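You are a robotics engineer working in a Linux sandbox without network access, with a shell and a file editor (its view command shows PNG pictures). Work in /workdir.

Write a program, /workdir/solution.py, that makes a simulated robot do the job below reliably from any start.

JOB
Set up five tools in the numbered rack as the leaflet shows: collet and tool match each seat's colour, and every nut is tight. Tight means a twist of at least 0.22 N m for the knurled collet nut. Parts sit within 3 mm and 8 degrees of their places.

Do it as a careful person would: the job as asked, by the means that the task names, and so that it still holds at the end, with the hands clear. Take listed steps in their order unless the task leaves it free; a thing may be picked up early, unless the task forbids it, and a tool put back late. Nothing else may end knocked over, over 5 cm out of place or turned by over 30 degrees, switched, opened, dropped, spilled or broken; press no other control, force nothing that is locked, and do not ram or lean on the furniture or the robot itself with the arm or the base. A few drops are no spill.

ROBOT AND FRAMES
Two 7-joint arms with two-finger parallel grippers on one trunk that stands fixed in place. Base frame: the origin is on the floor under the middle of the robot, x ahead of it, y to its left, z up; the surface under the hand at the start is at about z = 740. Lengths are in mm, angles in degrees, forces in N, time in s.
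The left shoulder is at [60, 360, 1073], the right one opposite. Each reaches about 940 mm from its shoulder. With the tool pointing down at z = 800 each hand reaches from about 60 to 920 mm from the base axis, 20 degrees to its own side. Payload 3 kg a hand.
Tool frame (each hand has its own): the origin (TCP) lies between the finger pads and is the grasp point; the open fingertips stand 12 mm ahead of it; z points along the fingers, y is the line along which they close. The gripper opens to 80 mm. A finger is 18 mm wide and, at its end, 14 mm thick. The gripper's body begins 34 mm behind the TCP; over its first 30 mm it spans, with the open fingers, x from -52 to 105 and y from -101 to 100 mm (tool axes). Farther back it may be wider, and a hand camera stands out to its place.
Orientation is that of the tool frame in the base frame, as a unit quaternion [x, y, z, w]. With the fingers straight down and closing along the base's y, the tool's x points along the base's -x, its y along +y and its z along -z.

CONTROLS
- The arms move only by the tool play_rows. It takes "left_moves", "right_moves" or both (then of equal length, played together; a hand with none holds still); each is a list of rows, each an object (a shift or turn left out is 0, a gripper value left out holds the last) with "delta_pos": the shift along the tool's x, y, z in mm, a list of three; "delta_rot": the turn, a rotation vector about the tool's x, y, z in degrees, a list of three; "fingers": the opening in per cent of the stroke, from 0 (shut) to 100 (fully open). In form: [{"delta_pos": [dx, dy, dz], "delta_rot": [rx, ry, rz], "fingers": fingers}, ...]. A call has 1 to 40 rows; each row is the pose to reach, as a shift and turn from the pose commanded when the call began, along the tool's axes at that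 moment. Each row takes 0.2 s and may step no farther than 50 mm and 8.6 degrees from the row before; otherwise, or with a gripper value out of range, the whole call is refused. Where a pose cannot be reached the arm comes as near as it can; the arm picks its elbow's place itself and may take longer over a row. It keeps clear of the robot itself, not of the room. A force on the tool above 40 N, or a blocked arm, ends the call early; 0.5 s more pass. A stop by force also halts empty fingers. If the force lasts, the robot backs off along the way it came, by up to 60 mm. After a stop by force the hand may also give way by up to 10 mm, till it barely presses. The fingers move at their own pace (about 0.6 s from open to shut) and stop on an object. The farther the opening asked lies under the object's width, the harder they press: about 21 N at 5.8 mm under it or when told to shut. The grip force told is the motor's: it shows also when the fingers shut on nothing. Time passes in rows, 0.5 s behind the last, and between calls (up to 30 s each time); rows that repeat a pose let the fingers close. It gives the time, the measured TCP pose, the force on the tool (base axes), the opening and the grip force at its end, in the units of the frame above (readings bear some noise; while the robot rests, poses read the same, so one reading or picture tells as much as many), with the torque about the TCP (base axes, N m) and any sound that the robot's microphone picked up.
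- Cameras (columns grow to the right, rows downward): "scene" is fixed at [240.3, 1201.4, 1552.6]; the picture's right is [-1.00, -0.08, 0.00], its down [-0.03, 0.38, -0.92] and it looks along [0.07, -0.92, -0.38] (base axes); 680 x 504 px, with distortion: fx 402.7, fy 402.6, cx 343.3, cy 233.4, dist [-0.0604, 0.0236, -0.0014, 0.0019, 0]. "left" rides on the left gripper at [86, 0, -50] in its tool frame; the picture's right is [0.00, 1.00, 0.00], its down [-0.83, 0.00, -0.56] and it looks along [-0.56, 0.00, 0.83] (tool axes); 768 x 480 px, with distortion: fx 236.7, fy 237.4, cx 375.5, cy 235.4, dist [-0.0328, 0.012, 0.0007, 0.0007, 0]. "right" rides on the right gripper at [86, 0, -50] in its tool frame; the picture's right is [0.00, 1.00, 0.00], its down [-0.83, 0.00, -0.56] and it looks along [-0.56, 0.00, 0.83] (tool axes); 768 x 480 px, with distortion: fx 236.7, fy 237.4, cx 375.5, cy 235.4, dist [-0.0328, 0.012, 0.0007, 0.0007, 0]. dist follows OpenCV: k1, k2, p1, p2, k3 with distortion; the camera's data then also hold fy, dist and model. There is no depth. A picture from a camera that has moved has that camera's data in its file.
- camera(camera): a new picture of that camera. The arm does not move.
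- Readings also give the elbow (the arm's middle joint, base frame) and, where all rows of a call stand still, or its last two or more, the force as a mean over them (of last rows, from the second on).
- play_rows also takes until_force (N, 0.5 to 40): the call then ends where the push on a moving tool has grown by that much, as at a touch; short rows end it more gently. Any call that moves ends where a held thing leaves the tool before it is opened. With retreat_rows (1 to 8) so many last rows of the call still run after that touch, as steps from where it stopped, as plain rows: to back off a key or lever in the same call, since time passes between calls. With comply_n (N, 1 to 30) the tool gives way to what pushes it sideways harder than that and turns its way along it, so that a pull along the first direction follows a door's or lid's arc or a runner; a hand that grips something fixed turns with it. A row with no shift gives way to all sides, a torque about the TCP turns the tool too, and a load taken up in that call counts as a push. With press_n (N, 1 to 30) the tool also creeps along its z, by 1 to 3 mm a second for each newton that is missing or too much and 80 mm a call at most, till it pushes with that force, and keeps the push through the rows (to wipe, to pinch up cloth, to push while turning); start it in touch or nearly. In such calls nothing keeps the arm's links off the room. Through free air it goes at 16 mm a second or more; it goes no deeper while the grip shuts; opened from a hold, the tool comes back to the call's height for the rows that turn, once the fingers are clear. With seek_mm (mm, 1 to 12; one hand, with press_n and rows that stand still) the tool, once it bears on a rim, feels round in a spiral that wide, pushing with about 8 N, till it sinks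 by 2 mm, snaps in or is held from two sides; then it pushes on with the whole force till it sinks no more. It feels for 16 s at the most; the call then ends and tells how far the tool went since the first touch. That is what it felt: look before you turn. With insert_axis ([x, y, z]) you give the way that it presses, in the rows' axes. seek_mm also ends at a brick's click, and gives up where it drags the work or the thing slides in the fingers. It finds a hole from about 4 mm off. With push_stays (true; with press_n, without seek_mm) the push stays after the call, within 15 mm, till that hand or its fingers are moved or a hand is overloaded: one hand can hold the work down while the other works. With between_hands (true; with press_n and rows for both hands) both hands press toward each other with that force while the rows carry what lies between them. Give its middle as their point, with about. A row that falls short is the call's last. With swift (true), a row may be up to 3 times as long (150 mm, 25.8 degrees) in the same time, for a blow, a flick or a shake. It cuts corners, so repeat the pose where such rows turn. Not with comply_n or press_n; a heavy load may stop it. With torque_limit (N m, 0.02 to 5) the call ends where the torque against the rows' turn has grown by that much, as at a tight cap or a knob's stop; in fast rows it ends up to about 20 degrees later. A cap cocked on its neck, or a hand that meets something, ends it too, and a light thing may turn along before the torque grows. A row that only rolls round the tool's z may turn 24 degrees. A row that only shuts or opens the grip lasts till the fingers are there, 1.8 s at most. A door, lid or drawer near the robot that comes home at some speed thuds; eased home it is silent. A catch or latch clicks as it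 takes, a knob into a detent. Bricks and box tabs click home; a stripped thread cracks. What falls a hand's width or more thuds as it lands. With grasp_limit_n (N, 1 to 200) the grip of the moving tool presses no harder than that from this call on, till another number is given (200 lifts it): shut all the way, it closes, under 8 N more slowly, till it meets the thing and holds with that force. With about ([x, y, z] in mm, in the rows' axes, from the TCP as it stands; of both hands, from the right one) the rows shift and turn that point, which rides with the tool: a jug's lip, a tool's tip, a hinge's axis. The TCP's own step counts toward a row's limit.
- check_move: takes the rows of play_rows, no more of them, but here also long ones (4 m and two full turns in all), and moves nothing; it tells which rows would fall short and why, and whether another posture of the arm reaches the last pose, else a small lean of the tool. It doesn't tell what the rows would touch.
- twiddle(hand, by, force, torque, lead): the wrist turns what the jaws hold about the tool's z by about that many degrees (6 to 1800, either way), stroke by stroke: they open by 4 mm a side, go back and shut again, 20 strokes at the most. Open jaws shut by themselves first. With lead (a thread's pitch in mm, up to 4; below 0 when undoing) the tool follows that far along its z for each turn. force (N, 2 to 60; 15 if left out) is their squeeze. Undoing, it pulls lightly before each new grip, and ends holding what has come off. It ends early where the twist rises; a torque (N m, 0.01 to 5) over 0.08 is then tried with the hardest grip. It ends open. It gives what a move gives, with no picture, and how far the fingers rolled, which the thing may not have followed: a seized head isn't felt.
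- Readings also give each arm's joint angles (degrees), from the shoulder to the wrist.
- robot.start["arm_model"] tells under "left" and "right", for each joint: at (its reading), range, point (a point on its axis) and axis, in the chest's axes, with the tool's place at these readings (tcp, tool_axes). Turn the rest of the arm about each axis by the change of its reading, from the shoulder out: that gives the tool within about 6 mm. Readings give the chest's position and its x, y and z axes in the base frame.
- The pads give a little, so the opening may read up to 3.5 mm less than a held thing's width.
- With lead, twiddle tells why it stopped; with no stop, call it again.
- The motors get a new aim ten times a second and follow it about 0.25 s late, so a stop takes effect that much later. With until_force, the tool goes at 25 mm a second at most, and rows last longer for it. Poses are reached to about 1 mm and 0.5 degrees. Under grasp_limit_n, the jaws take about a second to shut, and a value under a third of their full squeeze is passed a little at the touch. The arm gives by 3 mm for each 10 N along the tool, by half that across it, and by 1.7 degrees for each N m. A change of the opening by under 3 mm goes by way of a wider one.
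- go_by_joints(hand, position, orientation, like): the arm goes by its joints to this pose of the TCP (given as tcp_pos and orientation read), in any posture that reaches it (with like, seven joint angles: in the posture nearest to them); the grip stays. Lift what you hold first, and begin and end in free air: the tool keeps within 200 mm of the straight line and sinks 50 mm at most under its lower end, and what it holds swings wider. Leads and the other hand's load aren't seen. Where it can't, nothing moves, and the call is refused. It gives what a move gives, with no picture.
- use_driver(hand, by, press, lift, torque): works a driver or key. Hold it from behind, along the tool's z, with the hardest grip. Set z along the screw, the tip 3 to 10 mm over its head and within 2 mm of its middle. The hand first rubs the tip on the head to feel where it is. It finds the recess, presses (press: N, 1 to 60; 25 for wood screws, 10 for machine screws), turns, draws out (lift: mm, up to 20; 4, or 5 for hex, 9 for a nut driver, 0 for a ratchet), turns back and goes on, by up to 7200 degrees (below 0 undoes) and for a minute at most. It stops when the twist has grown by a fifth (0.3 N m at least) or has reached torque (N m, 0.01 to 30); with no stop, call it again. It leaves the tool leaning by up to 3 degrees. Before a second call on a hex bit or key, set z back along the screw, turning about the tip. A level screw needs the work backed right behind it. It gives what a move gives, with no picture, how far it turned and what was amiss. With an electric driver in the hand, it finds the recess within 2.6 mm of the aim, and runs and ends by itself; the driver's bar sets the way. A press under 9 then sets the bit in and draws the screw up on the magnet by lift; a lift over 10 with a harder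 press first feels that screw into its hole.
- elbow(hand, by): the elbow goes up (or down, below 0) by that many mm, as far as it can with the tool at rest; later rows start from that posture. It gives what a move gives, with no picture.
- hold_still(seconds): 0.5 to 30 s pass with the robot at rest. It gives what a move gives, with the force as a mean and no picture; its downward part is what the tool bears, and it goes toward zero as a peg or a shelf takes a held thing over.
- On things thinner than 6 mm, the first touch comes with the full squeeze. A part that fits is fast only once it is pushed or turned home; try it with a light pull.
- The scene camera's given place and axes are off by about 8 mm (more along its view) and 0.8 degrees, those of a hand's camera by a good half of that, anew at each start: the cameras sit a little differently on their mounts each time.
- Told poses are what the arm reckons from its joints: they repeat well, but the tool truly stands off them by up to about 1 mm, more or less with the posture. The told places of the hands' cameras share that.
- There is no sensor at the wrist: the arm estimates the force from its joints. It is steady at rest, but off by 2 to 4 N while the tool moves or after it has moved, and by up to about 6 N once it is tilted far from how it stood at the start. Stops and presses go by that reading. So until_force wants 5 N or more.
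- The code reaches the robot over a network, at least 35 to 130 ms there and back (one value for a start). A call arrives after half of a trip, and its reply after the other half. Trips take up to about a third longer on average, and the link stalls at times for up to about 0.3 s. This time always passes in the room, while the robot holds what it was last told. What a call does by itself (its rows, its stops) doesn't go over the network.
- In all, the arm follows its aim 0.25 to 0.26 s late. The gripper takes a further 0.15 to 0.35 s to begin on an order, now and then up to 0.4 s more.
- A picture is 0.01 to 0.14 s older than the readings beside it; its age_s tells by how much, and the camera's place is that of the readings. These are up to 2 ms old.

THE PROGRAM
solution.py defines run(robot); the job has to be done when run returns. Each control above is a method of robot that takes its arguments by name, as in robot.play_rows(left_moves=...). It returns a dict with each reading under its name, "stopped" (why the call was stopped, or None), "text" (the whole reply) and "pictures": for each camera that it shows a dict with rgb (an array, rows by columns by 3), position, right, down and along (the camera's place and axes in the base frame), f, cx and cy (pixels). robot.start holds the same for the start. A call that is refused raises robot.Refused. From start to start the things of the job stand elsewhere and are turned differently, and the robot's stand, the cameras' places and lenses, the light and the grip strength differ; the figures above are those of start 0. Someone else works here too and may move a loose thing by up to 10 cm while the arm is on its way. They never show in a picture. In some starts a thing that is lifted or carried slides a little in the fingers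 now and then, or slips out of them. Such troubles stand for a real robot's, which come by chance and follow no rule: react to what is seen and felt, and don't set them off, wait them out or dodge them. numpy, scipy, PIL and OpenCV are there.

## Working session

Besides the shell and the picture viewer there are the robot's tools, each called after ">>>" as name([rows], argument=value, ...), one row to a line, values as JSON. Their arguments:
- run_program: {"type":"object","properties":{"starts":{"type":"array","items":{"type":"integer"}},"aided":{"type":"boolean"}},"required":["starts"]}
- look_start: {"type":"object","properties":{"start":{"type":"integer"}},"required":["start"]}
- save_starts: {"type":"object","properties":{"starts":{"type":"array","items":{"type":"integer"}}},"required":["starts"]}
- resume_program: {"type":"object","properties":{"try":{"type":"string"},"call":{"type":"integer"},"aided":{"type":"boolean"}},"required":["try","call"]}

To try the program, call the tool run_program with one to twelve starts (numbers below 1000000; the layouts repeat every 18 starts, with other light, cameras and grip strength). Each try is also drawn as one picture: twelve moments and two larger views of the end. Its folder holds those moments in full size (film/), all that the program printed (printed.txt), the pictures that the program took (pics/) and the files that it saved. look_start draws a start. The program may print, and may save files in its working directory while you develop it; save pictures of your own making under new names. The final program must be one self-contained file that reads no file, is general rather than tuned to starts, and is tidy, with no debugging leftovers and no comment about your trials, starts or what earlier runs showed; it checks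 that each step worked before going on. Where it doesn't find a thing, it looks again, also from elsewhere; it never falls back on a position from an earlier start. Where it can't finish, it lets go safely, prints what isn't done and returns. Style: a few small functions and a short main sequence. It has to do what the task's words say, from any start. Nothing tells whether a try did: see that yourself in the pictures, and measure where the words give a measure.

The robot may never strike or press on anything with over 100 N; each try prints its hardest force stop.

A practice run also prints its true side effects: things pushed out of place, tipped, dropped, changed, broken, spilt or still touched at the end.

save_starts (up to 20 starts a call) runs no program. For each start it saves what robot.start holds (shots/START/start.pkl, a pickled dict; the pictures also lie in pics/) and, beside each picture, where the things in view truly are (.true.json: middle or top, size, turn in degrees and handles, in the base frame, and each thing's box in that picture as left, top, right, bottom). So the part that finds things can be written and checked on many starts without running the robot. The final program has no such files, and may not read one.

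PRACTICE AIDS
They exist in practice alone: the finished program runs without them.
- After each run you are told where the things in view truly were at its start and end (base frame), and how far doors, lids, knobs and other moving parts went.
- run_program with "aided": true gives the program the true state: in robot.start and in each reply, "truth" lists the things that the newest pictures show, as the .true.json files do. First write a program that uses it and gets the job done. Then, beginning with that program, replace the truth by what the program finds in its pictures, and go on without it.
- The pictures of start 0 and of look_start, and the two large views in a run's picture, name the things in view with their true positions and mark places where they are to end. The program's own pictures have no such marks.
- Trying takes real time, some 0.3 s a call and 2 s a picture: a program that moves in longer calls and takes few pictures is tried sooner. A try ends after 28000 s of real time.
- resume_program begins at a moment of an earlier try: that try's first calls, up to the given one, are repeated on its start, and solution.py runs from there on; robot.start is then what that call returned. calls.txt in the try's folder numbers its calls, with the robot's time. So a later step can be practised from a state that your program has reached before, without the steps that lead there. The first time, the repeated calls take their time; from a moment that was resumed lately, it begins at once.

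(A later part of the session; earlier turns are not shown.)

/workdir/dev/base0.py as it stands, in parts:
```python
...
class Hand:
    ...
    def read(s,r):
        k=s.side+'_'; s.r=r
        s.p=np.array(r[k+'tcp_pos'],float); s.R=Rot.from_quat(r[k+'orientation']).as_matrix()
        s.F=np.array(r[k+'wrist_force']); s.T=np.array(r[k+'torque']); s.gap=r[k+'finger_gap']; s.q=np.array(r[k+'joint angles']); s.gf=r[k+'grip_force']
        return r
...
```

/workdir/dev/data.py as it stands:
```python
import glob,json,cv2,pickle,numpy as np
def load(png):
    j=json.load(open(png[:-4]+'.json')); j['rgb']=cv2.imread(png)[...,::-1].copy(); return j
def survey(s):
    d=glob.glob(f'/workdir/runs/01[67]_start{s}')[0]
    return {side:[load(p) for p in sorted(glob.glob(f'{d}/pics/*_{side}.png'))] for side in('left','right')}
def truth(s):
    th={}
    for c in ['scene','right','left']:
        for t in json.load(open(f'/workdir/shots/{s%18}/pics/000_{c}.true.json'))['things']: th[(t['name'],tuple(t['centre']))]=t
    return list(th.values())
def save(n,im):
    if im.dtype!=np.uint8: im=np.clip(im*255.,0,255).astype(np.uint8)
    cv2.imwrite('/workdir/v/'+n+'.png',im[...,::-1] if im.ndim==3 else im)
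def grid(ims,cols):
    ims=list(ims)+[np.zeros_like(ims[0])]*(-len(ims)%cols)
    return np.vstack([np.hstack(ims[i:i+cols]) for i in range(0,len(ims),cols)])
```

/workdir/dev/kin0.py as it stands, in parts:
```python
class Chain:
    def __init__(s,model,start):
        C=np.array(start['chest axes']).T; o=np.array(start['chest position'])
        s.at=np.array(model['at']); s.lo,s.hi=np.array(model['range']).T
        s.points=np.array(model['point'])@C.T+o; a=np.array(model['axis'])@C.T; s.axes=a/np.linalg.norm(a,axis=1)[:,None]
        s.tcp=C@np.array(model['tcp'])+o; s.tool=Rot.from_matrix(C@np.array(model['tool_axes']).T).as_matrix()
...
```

View /workdir/v/a.png

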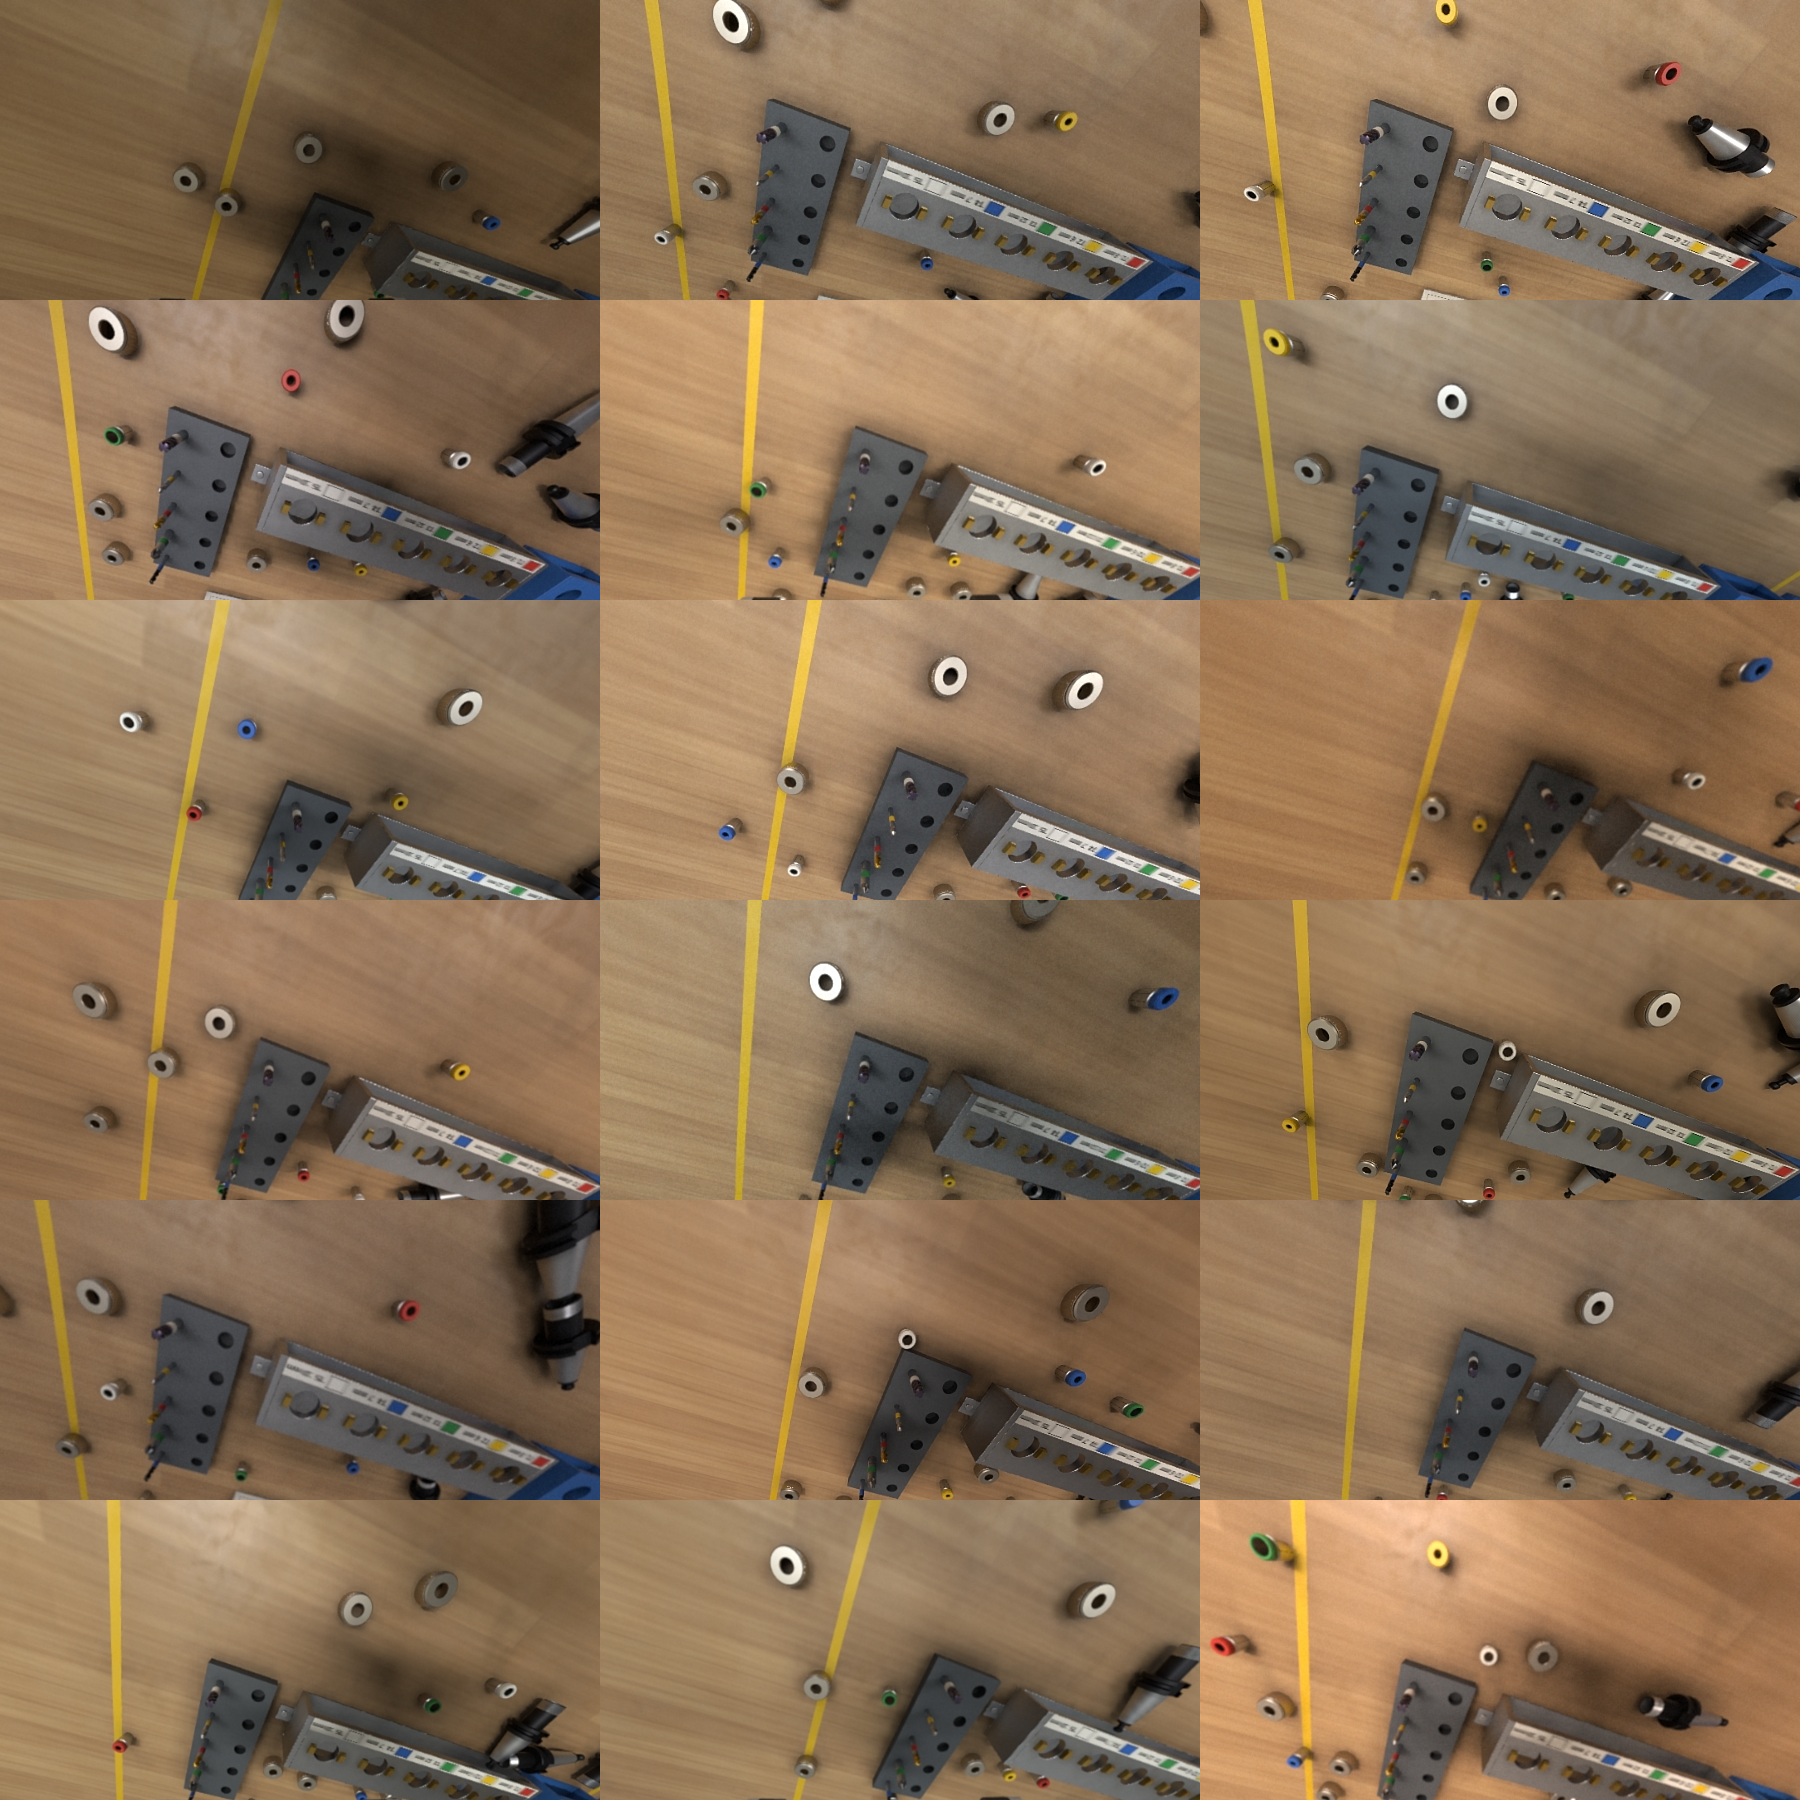

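```bash
mkdir -p /workdir/src; cd /workdir; cat > src/a_head.py <<'EOF'
"""Set up five tools in the numbered rack: holders, then collets, then tools, then nuts, done up tight.

Lengths are in mm and angles in degrees; places are in the base frame unless said otherwise.
"""
import itertools
from dataclasses import dataclass, replace

import cv2
import numpy as np
from scipy import ndimage, sparse
from scipy.optimize import least_squares
from scipy.sparse.csgraph import connected_components
from scipy.spatial import cKDTree
from scipy.spatial.transform import Rotation

X, Y, Z = np.eye(3)
TABLE = 740.0


# ---------------------------------------------------------------- geometry

def norm(v):
    return np.linalg.norm(v, axis=-1)


def unit(v):
    return v / np.maximum(norm(v), 1e-9)[..., None]


def turn(axis, degrees):
    return Rotation.from_rotvec(np.multiply.outer(np.radians(degrees), axis)).as_matrix()


def rotvec(matrix):
    return np.degrees(Rotation.from_matrix(matrix).as_rotvec())


def down(yaw=0.0, pitch=0.0):
    """Tool axes with the fingers down; a positive pitch leans the fingers toward the camera's side."""
    return turn(Z, yaw) @ np.diag([-1.0, 1.0, -1.0]) @ turn(Y, pitch)


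def lattice(xs, ys, zs):
    return np.stack(np.meshgrid(xs, ys, zs, indexing="ij"), -1).astype(float)
EOF
cat > src/c_view.py <<'EOF'


# ---------------------------------------------------------------- cameras

WOOD = np.array([0.60, 0.46, 0.34])


class View:
    """A hand camera's picture, with the corrections for its mount and its colour cast."""

    def __init__(self, picture, mount=np.zeros(6), gain=1.0):
        self.picture = picture
        told = np.array([picture["right"], picture["down"], picture["along"]]).T
        self.axes = told @ turn(mount[3:], 1)
        self.eye = np.array(picture["position"]) + told @ mount[:3]
        self.rgb = (picture["rgb"] * (gain / 255)).astype(np.float32)
        self.clear = np.zeros(self.rgb.shape[:2], np.float32)  # where the gripper hides nothing
        self.clear[3:280, 3:-3] = 1
        self.clear[3:385, 325:430] = 1

    def pixels(self, points):
        lens = self.picture
        local = (points - self.eye).astype(np.float32) @ self.axes.astype(np.float32)
        depth = np.maximum(local[..., 2], 1)
        x, y = local[..., 0] / depth, local[..., 1] / depth
        k1, k2, p1, p2, k3 = lens["dist"]
        r = np.minimum(x * x + y * y, 5)
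        radial = 1 + r * (k1 + r * (k2 + r * k3))
        u = x * radial + 2 * p1 * x * y + p2 * (r + 2 * x * x)
        v = y * radial + 2 * p2 * x * y + p1 * (r + 2 * y * y)
        return np.stack([lens["f"] * u + lens["cx"], lens["fy"] * v + lens["cy"]], -1)


def sample(image, pixels):
    """Bilinear values of an image at any array of pixel places; 0 outside it."""
    flat = pixels.reshape(-1, 2).astype(np.float32)
    padded = np.pad(flat, ((0, -len(flat) % 512), (0, 0))).reshape(-1, 512, 2)
    values = cv2.remap(image, padded, None, cv2.INTER_LINEAR).reshape((-1,) + image.shape[2:])
    return values[:len(flat)].reshape(pixels.shape[:-1] + image.shape[2:])


def features(view):
    """Rays (camera axes) and descriptors of the key points in a view, redrawn as seen from above."""
    span = np.linspace(-1.1, 1.1, 640) * (view.eye[2] - TABLE)
    pixels = view.pixels(lattice(view.eye[0] + span, view.eye[1] + span, [TABLE])[:, :, 0])
    grey = cv2.remap(cv2.cvtColor(view.picture["rgb"], cv2.COLOR_RGB2GRAY), pixels, None, cv2.INTER_CUBIC)
    mask = cv2.erode((sample(view.clear, pixels) > 0.99).astype(np.uint8), np.ones((9, 9)))
    sift = cv2.SIFT_create(2000, 3, 0.008, 10, 1.6, enable_precise_upscale=True)
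    keys, descriptors = sift.detectAndCompute(grey, mask)
    offsets = np.interp([key.pt[::-1] for key in keys], np.arange(640), span)
    rays = unit(np.c_[offsets, np.full(len(keys), TABLE - view.eye[2])])
    return rays @ view.axes, descriptors


def tracks(views):
    """Key points matched through three views or more: view number, point number and ray of each sighting."""
    rays, descriptors = zip(*map(features, views))
    first = np.cumsum([0] + [len(r) for r in rays])
    links = []
    for i, j in itertools.combinations(range(len(views)), 2):
        matches = cv2.BFMatcher().knnMatch(descriptors[i], descriptors[j], 2)
        pairs = np.array([(a.queryIdx, a.trainIdx) for a, b in matches if a.distance < 0.75 * b.distance], int)
        pairs = pairs.reshape(-1, 2)
        a, b = rays[i][pairs[:, 0]] @ views[i].axes.T, rays[j][pairs[:, 1]] @ views[j].axes.T
        skew = np.sum(unit(np.cross(a, views[j].eye - views[i].eye)) * b, 1)
        links.append(pairs[abs(skew) < 0.045] + first[[i, j]])
    links = np.vstack(links)
    graph = sparse.coo_matrix((np.ones(len(links)), links.T), shape=(first[-1],) * 2)
    point = connected_components(graph, directed=False)[1]
    view = np.repeat(np.arange(len(views)), np.diff(first))
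    keep = np.bincount(point)[point] >= 3
    return view[keep], point[keep], np.vstack(rays)[keep]


def calibrate(pictures):
    """How a camera really sits on its mount, its colour gain, and the points in space that showed it."""
    views = [View(picture) for picture in pictures]
    view, point, rays = tracks(views)
    told_axes, told_eyes = np.array([v.axes for v in views]), np.array([v.eye for v in views])

    def triangulate(errors):
        mount, each = errors[:6], errors[6:].reshape(-1, 6)
        eyes = (told_eyes + told_axes @ mount[:3] + each[:, :3])[view]
        axes = (turn(each[:, 3:], 1) @ told_axes @ turn(mount[3:], 1))[view]
        ways = axes @ rays[..., None]
        across = np.eye(3) - ways @ ways.transpose(0, 2, 1)
        gather = sparse.csr_matrix((np.ones(len(point)), (point, np.arange(len(point)))))
        normal = (gather @ across.reshape(-1, 9)).reshape(-1, 3, 3) + 1e-9 * np.eye(3)
        points = np.linalg.solve(normal, (gather @ (across @ eyes[..., None])[..., 0])[..., None])[point, :, 0]
        return points, (unit(points - eyes) - ways[..., 0]) * pictures[0]["f"]

    spread = np.r_[[6.0] * 3, [0.6] * 3, np.tile([0.4] * 3 + [0.04] * 3, len(views))]
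    errors = np.zeros(len(spread))
    for limit in (6, 3, 1.5, 0.8, 0.5, 0.4):
        points, misses = triangulate(errors)
        worst = ndimage.maximum(norm(misses), point, point)
        weight = 5 / (1 + (worst / limit) ** 2) * (abs(points[:, 2] - TABLE - 100) < 150)
        errors = least_squares(lambda e: np.r_[(triangulate(e)[1] * weight[:, None]).ravel(), e / spread],
                               errors, x_scale=spread, method="lm", max_nfev=60).x
    gain = WOOD / np.median(np.vstack([v.rgb[v.clear > 0][::7] for v in views]), 0)
    return errors[:6], gain, np.unique(triangulate(errors)[0][worst < 0.6], axis=0)
EOF
cat > dev/lib.py <<'EOF'
import glob,sys,time
sys.path.insert(0,'/workdir/dev')
from data import *
for _f in sorted(glob.glob('/workdir/src/*.py')): exec(compile(open(_f).read(),_f,'exec'))
np.set_printoptions(suppress=True,precision=2,linewidth=200)
def cal(s): return pickle.load(open(f'/workdir/dev/cal/{s}.pkl','rb'))
def sviews(s):
    S=survey(s); c=cal(s); return [View(p,*c[side][:2]) for side in S for p in S[side]]
EOF
mkdir -p dev/cal; cat > dev/t_cal.py <<'EOF'
from lib import *
for s in map(int,sys.argv[1:]):
    S=survey(s); out={}
    for side in S:
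        t=time.time(); m,g,P=out[side]=calibrate(S[side]); z=P[:,2]; k=abs(z-740)<5
        print(s,side,m,g,len(P),k.sum(),'table',np.median(z[k]).round(2),'rack',np.median(z[abs(z-812)<4]).round(2),round(time.time()-t,1),flush=True)
    pickle.dump(out,open(f'/workdir/dev/cal/{s}.pkl','wb'))
EOF
cd dev; python3 -c "
import numpy as np; print(np.load('fix0_left.npy').round(2),np.load('fix0_right.npy').round(2))"; export OMP_NUM_THREADS=1; python3 t_cal.py 0 1 2 3 4 5 6 7 8 > /tmp/a & python3 t_cal.py 9 10 11 12 13 14 15 16 17 > /tmp/b; wait; cat /tmp/a /tmp/b
```

```text
[ 1.7   1.18 -2.79 -0.29 -0.06  0.18] [-0.46  2.59 -4.26 -0.05  0.28  0.  ]
0 left [ 2.79 -0.08 -1.86 -0.3  -0.26  0.15] [1.34 1.21 1.13] 11 0 table nan rack 809.16 2.7
0 right [-2.16  3.97 -2.52  0.43  0.62  0.16] [1.43 1.4  1.47] 8 2 table 738.47 rack 808.77 2.8
1 left [ 3.47 -3.32 -2.76 -0.03 -0.05 -0.15] [1.17 1.05 0.99] 15 3 table 741.81 rack 813.35 5.1
1 right [ 2.52  3.6  -2.74  0.64  0.23 -0.03] [1.12 1.05 1.02] 16 3 table 737.84 rack 810.73 4.5
2 left [ 3.82 -6.37 -6.53  0.05  0.15  0.62] [0.94 0.9  0.88] 27 7 table 740.01 rack 811.78 3.0
2 right [ 2.53 -0.46 -1.86 -0.23 -0.52 -0.43] [0.93 0.9  0.91] 16 4 table 737.25 rack 809.74 5.6
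3 left [ 4.08  4.06 -7.66  0.07 -0.47 -0.45] [1.22 1.16 1.02] 11 5 table 742.29 rack 812.82 4.5
3 right [  3.93  -7.65 -13.33  -0.08  -0.3   -0.19] [1.07 1.01 0.94] 12 1 table 738.63 rack nan 3.5
4 left [ 1.8  -2.66 -2.7  -0.55  0.42  0.07] [1.11 1.06 1.02] 37 14 table 739.45 rack 810.94 3.2
4 right [ 0.73  5.92 -0.5  -0.27  0.09  0.66] [0.87 0.84 0.85] 25 7 table 738.59 rack 812.15 4.6
5 left [-2.36  1.06 -4.26 -0.34  0.07 -0.11] [1.01 0.92 0.83] 9 2 table 739.72 rack 811.64 4.7
5 right [ 0.26 -0.98  1.58  0.29  0.27  0.27] [1.21 1.09 1.  ] 7 3 table 737.06 rack 808.41 3.3
6 left [ 1.8   0.86 -6.79 -0.33 -0.    0.29] [1.15 1.07 0.97] 21 6 table 738.47 rack 811.31 3.2
6 right [-3.5   3.47  7.01  0.28 -0.12 -0.46] [1.09 1.   0.96] 29 18 table 740.42 rack 812.57 2.5
7 left [-0.44 -1.09  3.11 -0.32  0.    0.27] [0.94 0.92 0.88] 18 4 table 740.71 rack 813.39 3.6
7 right [ 1.54 -2.99  8.27  0.13  0.27 -0.24] [0.92 0.88 0.84] 14 6 table 743.45 rack 814.75 5.4
8 left [ 2.18  3.9   2.68  0.06 -0.14  0.49] [1.15 1.12 1.03] 13 2 table 744.3 rack nan 2.9
8 right [ 0.32 -0.3   2.5   0.06  0.57 -0.1 ] [1.04 1.08 1.17] 6 3 table 739.04 rack 812.46 3.7
9 left [ 0.33  0.73 -7.57 -0.19  0.02  0.69] [1.4  1.29 1.22] 28 4 table 739.79 rack 810.64 3.1
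9 right [-0.89 -4.42 -6.26  0.19  0.22 -0.44] [1.16 1.15 1.16] 15 6 table 737.53 rack 809.41 2.5
10 left [-2.21  3.04 -2.17 -0.19  0.5   0.1 ] [1.13 1.06 0.99] 19 11 table 737.35 rack 810.36 3.4
10 right [ 1.34 -3.79  2.42 -0.46  0.29  0.09] [1.24 1.12 1.04] 6 1 table 742.73 rack 815.13 4.8
11 left [ -1.05  -1.39 -10.35   0.14  -0.35   0.41] [1.01 1.01 1.04] 26 9 table 737.52 rack 810.5 3.0
11 right [ 1.92  0.44  9.91  0.14 -0.43  0.44] [1.06 1.04 1.1 ] 30 14 table 738.63 rack 810.72 3.5
12 left [ 1.9  -3.14 -5.86  0.76 -0.17 -0.33] [1.19 1.14 1.08] 11 0 table nan rack 809.21 5.2
12 right [ 2.82  0.02  3.54 -0.22 -0.06 -0.38] [1.25 1.21 1.17] 13 6 table 738.12 rack 810.34 2.9
13 left [-0.76 -3.3   0.05 -0.36 -0.45 -0.25] [1.26 1.21 1.1 ] 10 0 table nan rack 815.07 6.1
13 right [-3.25 -1.42  0.6   0.03 -0.57 -0.16] [1.03 1.02 1.02] 16 10 table 739.75 rack 813.43 3.4
14 left [0.5  0.21 2.41 0.13 0.31 0.39] [1.2  1.15 1.1 ] 25 9 table 738.32 rack 811.05 2.2
14 right [-5.11  0.97 -3.04 -0.34 -0.39 -0.23] [1.09 1.04 1.  ] 15 7 table 742.57 rack 814.07 4.2
15 left [-1.83  0.92  4.65 -0.18  0.1  -0.03] [1.26 1.14 1.06] 12 7 table 740.93 rack 813.15 3.6
15 right [ -0.5    0.98 -10.78  -0.33   0.04   0.19] [1.11 1.04 1.03] 22 15 table 738.97 rack 812.2 2.7
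16 left [-4.15  3.39  7.65 -0.13  0.35  0.11] [1.15 1.01 0.94] 13 3 table 743.03 rack 814.92 3.0
16 right [-2.75  4.8   0.73 -0.71  0.28  0.27] [1.11 1.03 1.02] 20 12 table 740.19 rack 813.22 2.1
17 left [-0.83  3.1  -6.53  0.12 -0.33  0.64] [1.21 1.16 1.11] 12 6 table 742.21 rack 814.3 3.5
17 right [ 1.62 -4.68 12.59  0.38 -0.21  0.14] [0.87 0.9  0.9 ] 13 7 table 735.75 rack nan 3.3
numpy/_core/fromnumeric.py:3860: RuntimeWarning: Mean of empty slice.
  return _methods._mean(a, axis=axis, dtype=dtype,
numpy/_core/_methods.py:144: RuntimeWarning: invalid value encountered in scalar divide
  ret = ret.dtype.type(ret / rcount)
numpy/_core/fromnumeric.py:3860: RuntimeWarning: Mean of empty slice.
  return _methods._mean(a, axis=axis, dtype=dtype,
numpy/_core/_methods.py:144: RuntimeWarning: invalid value encountered in scalar divide
  ret = ret.dtype.type(ret / rcount)
```

```bash
cd /workdir/dev; python3 - <<'EOF'
from lib import *
S=survey(4); V=[View(p) for p in S['left']]
print([len(features(v)[0]) for v in V])
vi,pi,r=tracks(V); print(len(vi),len(set(pi)),np.bincount(np.bincount(pi)))
D=pickle.load(open('/workdir/runs/003_start0/D.pkl','rb'))
P=[d['pic'] for d in D if d['tag']=='cal' and d['side']=='left']
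for p in P: print(p['position'],p['along'])
m,g,X_=calibrate(P); print(m,len(X_))
G=lattice(np.arange(250,1050,2),np.arange(-200,800,2),[740])[:,:,0]
save('a',grid([sample(v.rgb*v.clear[...,None],v.pixels(G)) for v in V],4))
EOF
```

```text
[1440, 640, 1075, 773, 1235, 1022, 1094, 667]
202 64 [5465    0    0   56    6    2]
[ 514.4  249.8 1001.2] [ 0.56 -0.   -0.83]
[ 570.9  331.9 1000.7] [ 0.19 -0.53 -0.83]
[ 666.3  305.7 1000.5] [-0.43 -0.36 -0.83]
[ 571.   169.1 1000.5] [ 0.19  0.53 -0.83]
[ 630.7  249.8 1037.1] [ 0.07  0.   -1.  ]
[442.4 250.7 968.6] [ 0.81 -0.   -0.59]
[ 544.4  370.7 1015.2] [ 0.41 -0.   -0.91]
[ 543.8  130.5 1014.5] [ 0.41 -0.   -0.91]
[ 543.6  250.8 1145.1] [ 0.41 -0.   -0.91]
[564.3 251.2 945.7] [ 0.41 -0.   -0.91]Traceback (most recent call last):
  File "<stdin>", line 8, in <module>
  File "/workdir/src/c_view.py", line 78, in calibrate
    view, point, rays = tracks(views)
                        ~~~~~~^^^^^^^
  File "/workdir/src/c_view.py", line 57, in tracks
    rays, descriptors = zip(*map(features, views))
                        ~~~^^^^^^^^^^^^^^^^^^^^^^^
  File "/workdir/src/c_view.py", line 46, in features
    grey = cv2.remap(cv2.cvtColor(view.picture["rgb"], cv2.COLOR_RGB2GRAY), pixels, None, cv2.INTER_CUBIC)
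cv2.error: OpenCV(4.12.0) /io/opencv/modules/imgproc/src/imgwarp.cpp:1821: error: (-215:Assertion failed) ((map1.type() == CV_32FC2 || map1.type() == CV_16SC2) && map2.empty()) || (map1.type() == CV_32FC1 && map2.type() == CV_32FC1) in function 'remap'
```

View /workdir/v/a.png

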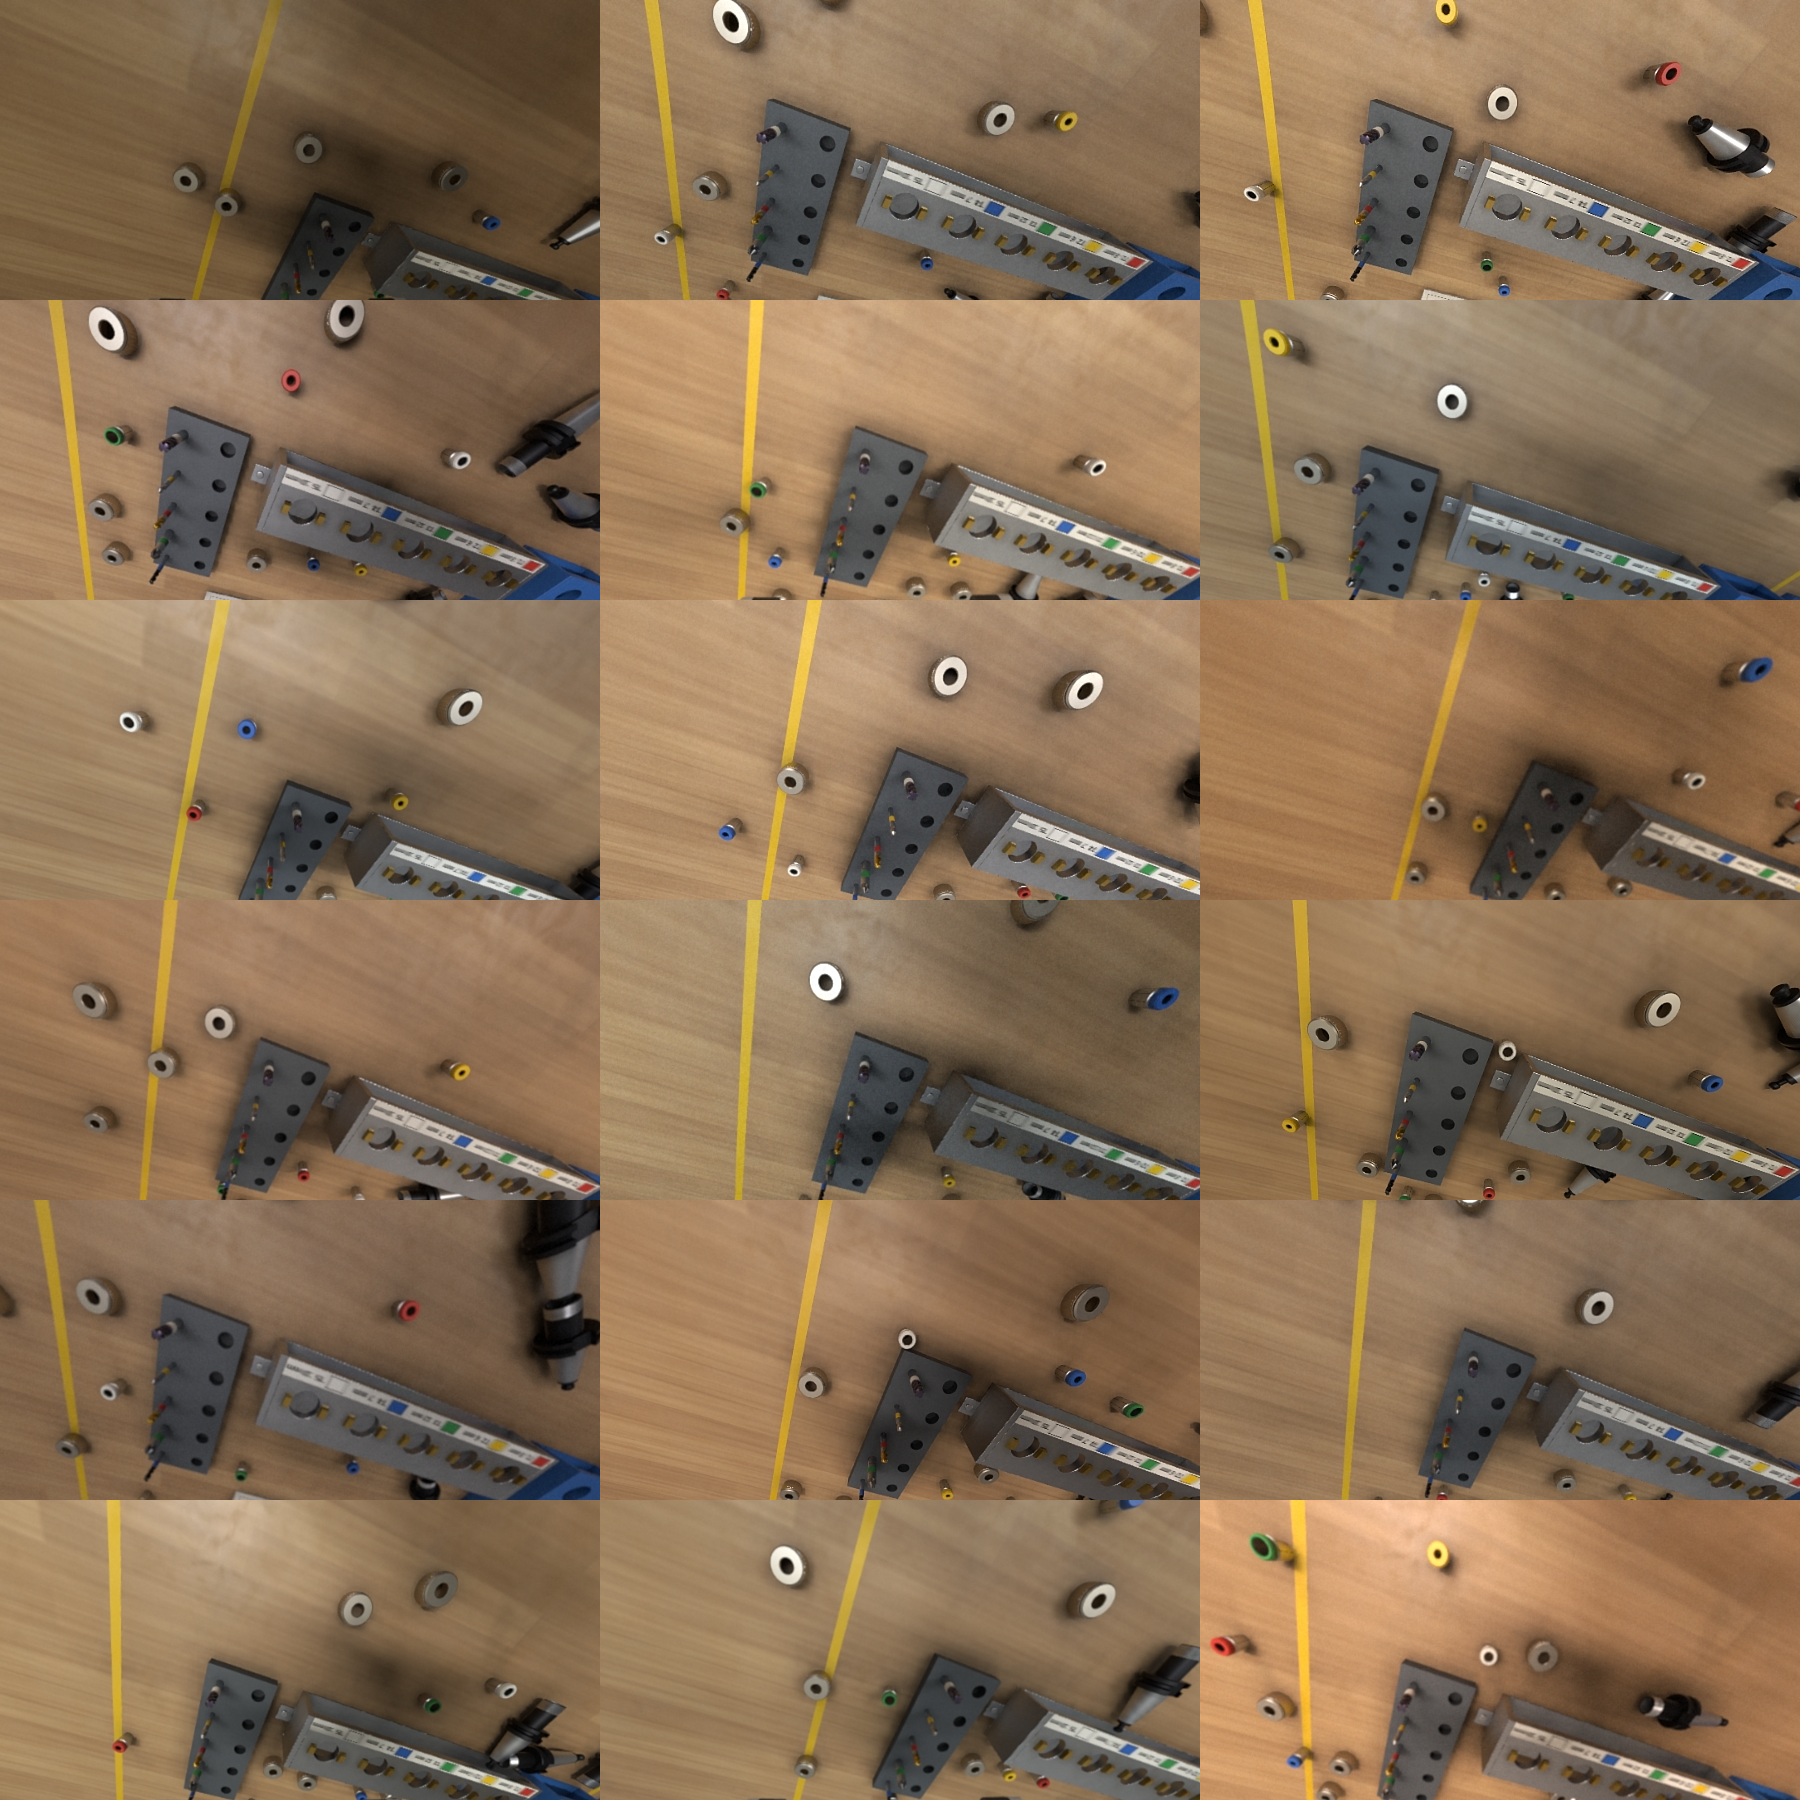

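```bash
cd /workdir/dev; python3 - <<'EOF'
from lib import *
import collections
D=collections.defaultdict(list)
for s in range(18):
    V=sviews(s); T=truth(s); w=[t for t in T if 'white banded' in t['name']][0]['centre']; rc=np.array([w[0]+21,w[1]+302,812.])
    pts=[]
    for k,c in enumerate('red yellow green blue white'.split()): pts.append(('sq '+c,rc+[-32.8,21.5+148-74*k,0]+lattice([-2,2],[-3,3],[0]).reshape(-1,3)))
    pts.append(('rack',rc+lattice([25,30],[-37,37],[0]).reshape(-1,3))); pts.append(('block',rc+lattice([-28,160],[250,370],[0]).reshape(-1,3))); pts.append(('stand',np.array([w[0]+24,w[1]+22,758])+lattice([0,48],[-3,3],[0]).reshape(-1,3)))
    a=np.radians(np.arange(0,360,45)); ring=np.c_[np.cos(a),np.sin(a),0*a]
    for t in T:
        c=np.array(t['centre'])
        if 'nut' in t['name']: pts+=[('nut',c+[0,0,12]+11*ring),('nuthole',c+[0,0,12]+2*ring)]
        elif 'collet' in t['name']: pts.append((t['name'],c+[0,0,16]+7*ring))
        elif 'holder' in t['name'] and t['tilt']==90:
            ax=turn(Z,t['yaw'])@X; pts+=[('flange',c+ax*18+3*ring),('taper',c-ax*22+3*ring)]
    for x,y in((330,-450),(330,480),(930,-480),(330,100)): pts.append(('wood',np.array([x,y,740])+10*ring))
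    for n,P in pts:
        for v in V:
            px=v.pixels(P)
            if sample(v.clear,px).min()>.9 and norm(P[0,:2]-v.eye[:2])<260:
                c=np.median(sample(v.rgb,px),0)+.02; D[n].append([c.mean(),np.log(c[0]/c[1]),np.log(c[2]/c[1])])
for n in sorted(D):
    q=np.percentile(D[n],[2,50,98],axis=0); print(n.ljust(14),len(D[n]),'l',q[:,0],'u',q[:,1],'v',q[:,2])
for s in(0,5,11): print([np.median(v.rgb[440:,300:450].mean(2)).round(2) for v in sviews(s)][:8],[np.median(v.rgb[:280].mean(2)).round(2) for v in sviews(s)][:8])
G=lattice(np.arange(200,1100,2),np.arange(-640,860,2),[740])[:,:,0]
ims=[]
for s in (8,11,12,15):
    V=sviews(s); W=np.array([sample(v.clear,v.pixels(G))/norm(G-v.eye)**14 for v in V])[...,None]
    ims.append(sum(w*sample(v.rgb,v.pixels(G)) for v,w in zip(V,W))/(W.sum(0)+1e-99))
save('a',grid(ims,2))
EOF
```

```text
block          20 l [0.33 0.39 0.46] u [-0.5  -0.46 -0.36] v [0.36 0.4  0.43]
blue collet    50 l [0.24 0.44 0.61] u [-0.42 -0.25  0.06] v [0.03 0.38 0.5 ]
flange         208 l [0.06 0.16 0.42] u [0.02 0.07 0.15] v [-0.09 -0.01  0.08]
green collet   50 l [0.22 0.31 0.46] u [-0.49 -0.3  -0.05] v [-0.62 -0.48 -0.39]
nut            64 l [0.38 0.63 1.15] u [0.05 0.11 0.13] v [-0.17 -0.11 -0.04]
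nuthole        65 l [0.04 0.11 0.27] u [0.17 0.32 0.52] v [-0.67 -0.42 -0.15]
rack           41 l [0.31 0.58 0.86] u [0.04 0.06 0.1 ] v [-0.11 -0.05 -0.02]
red collet     51 l [0.29 0.39 0.53] u [0.43 0.88 1.07] v [-0.29 -0.18 -0.1 ]
sq blue        60 l [0.27 0.42 0.62] u [-0.53 -0.41 -0.24] v [0.31 0.47 0.55]
sq green       60 l [0.28 0.41 0.56] u [-0.69 -0.61 -0.44] v [-0.66 -0.58 -0.5 ]
sq red         60 l [0.29 0.43 0.56] u [0.89 1.08 1.23] v [-0.27 -0.18 -0.14]
sq white       64 l [0.52 0.79 1.07] u [0.04 0.07 0.09] v [-0.12 -0.06 -0.03]
sq yellow      62 l [0.52 0.65 0.81] u [0.21 0.25 0.29] v [-1.64 -1.28 -1.03]
stand          73 l [0.17 0.31 0.38] u [-0.    0.02  0.11] v [-0.04  0.01  0.06]
taper          200 l [0.37 0.65 1.08] u [-0.14  0.06  0.11] v [-0.12 -0.06  0.23]
white collet   59 l [0.43 0.74 1.09] u [0.07 0.1  0.24] v [-0.28 -0.1  -0.05]
wood           129 l [0.4  0.56 0.69] u [0.22 0.26 0.3 ] v [-0.43 -0.32 -0.23]
yellow collet  57 l [0.33 0.55 0.78] u [0.18 0.24 0.3 ] v [-1.34 -1.01 -0.62]
[np.float32(0.45), np.float32(0.42), np.float32(0.32), np.float32(0.45), np.float32(0.47), np.float32(0.88), np.float32(0.39), np.float32(0.48)] [np.float32(0.46), np.float32(0.42), np.float32(0.38), np.float32(0.42), np.float32(0.47), np.float32(0.63), np.float32(0.46), np.float32(0.49)]
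[np.float32(0.41), np.float32(0.49), np.float32(0.59), np.float32(0.42), np.float32(0.44), np.float32(0.66), np.float32(0.42), np.float32(0.43)] [np.float32(0.52), np.float32(0.48), np.float32(0.48), np.float32(0.41), np.float32(0.43), np.float32(0.53), np.float32(0.48), np.float32(0.43)]
[np.float32(0.56), np.float32(0.55), np.float32(0.58), np.float32(0.54), np.float32(0.46), np.float32(0.62), np.float32(0.47), np.float32(0.54)] [np.float32(0.47), np.float32(0.47), np.float32(0.45), np.float32(0.49), np.float32(0.47), np.float32(0.48), np.float32(0.44), np.float32(0.47)]
```

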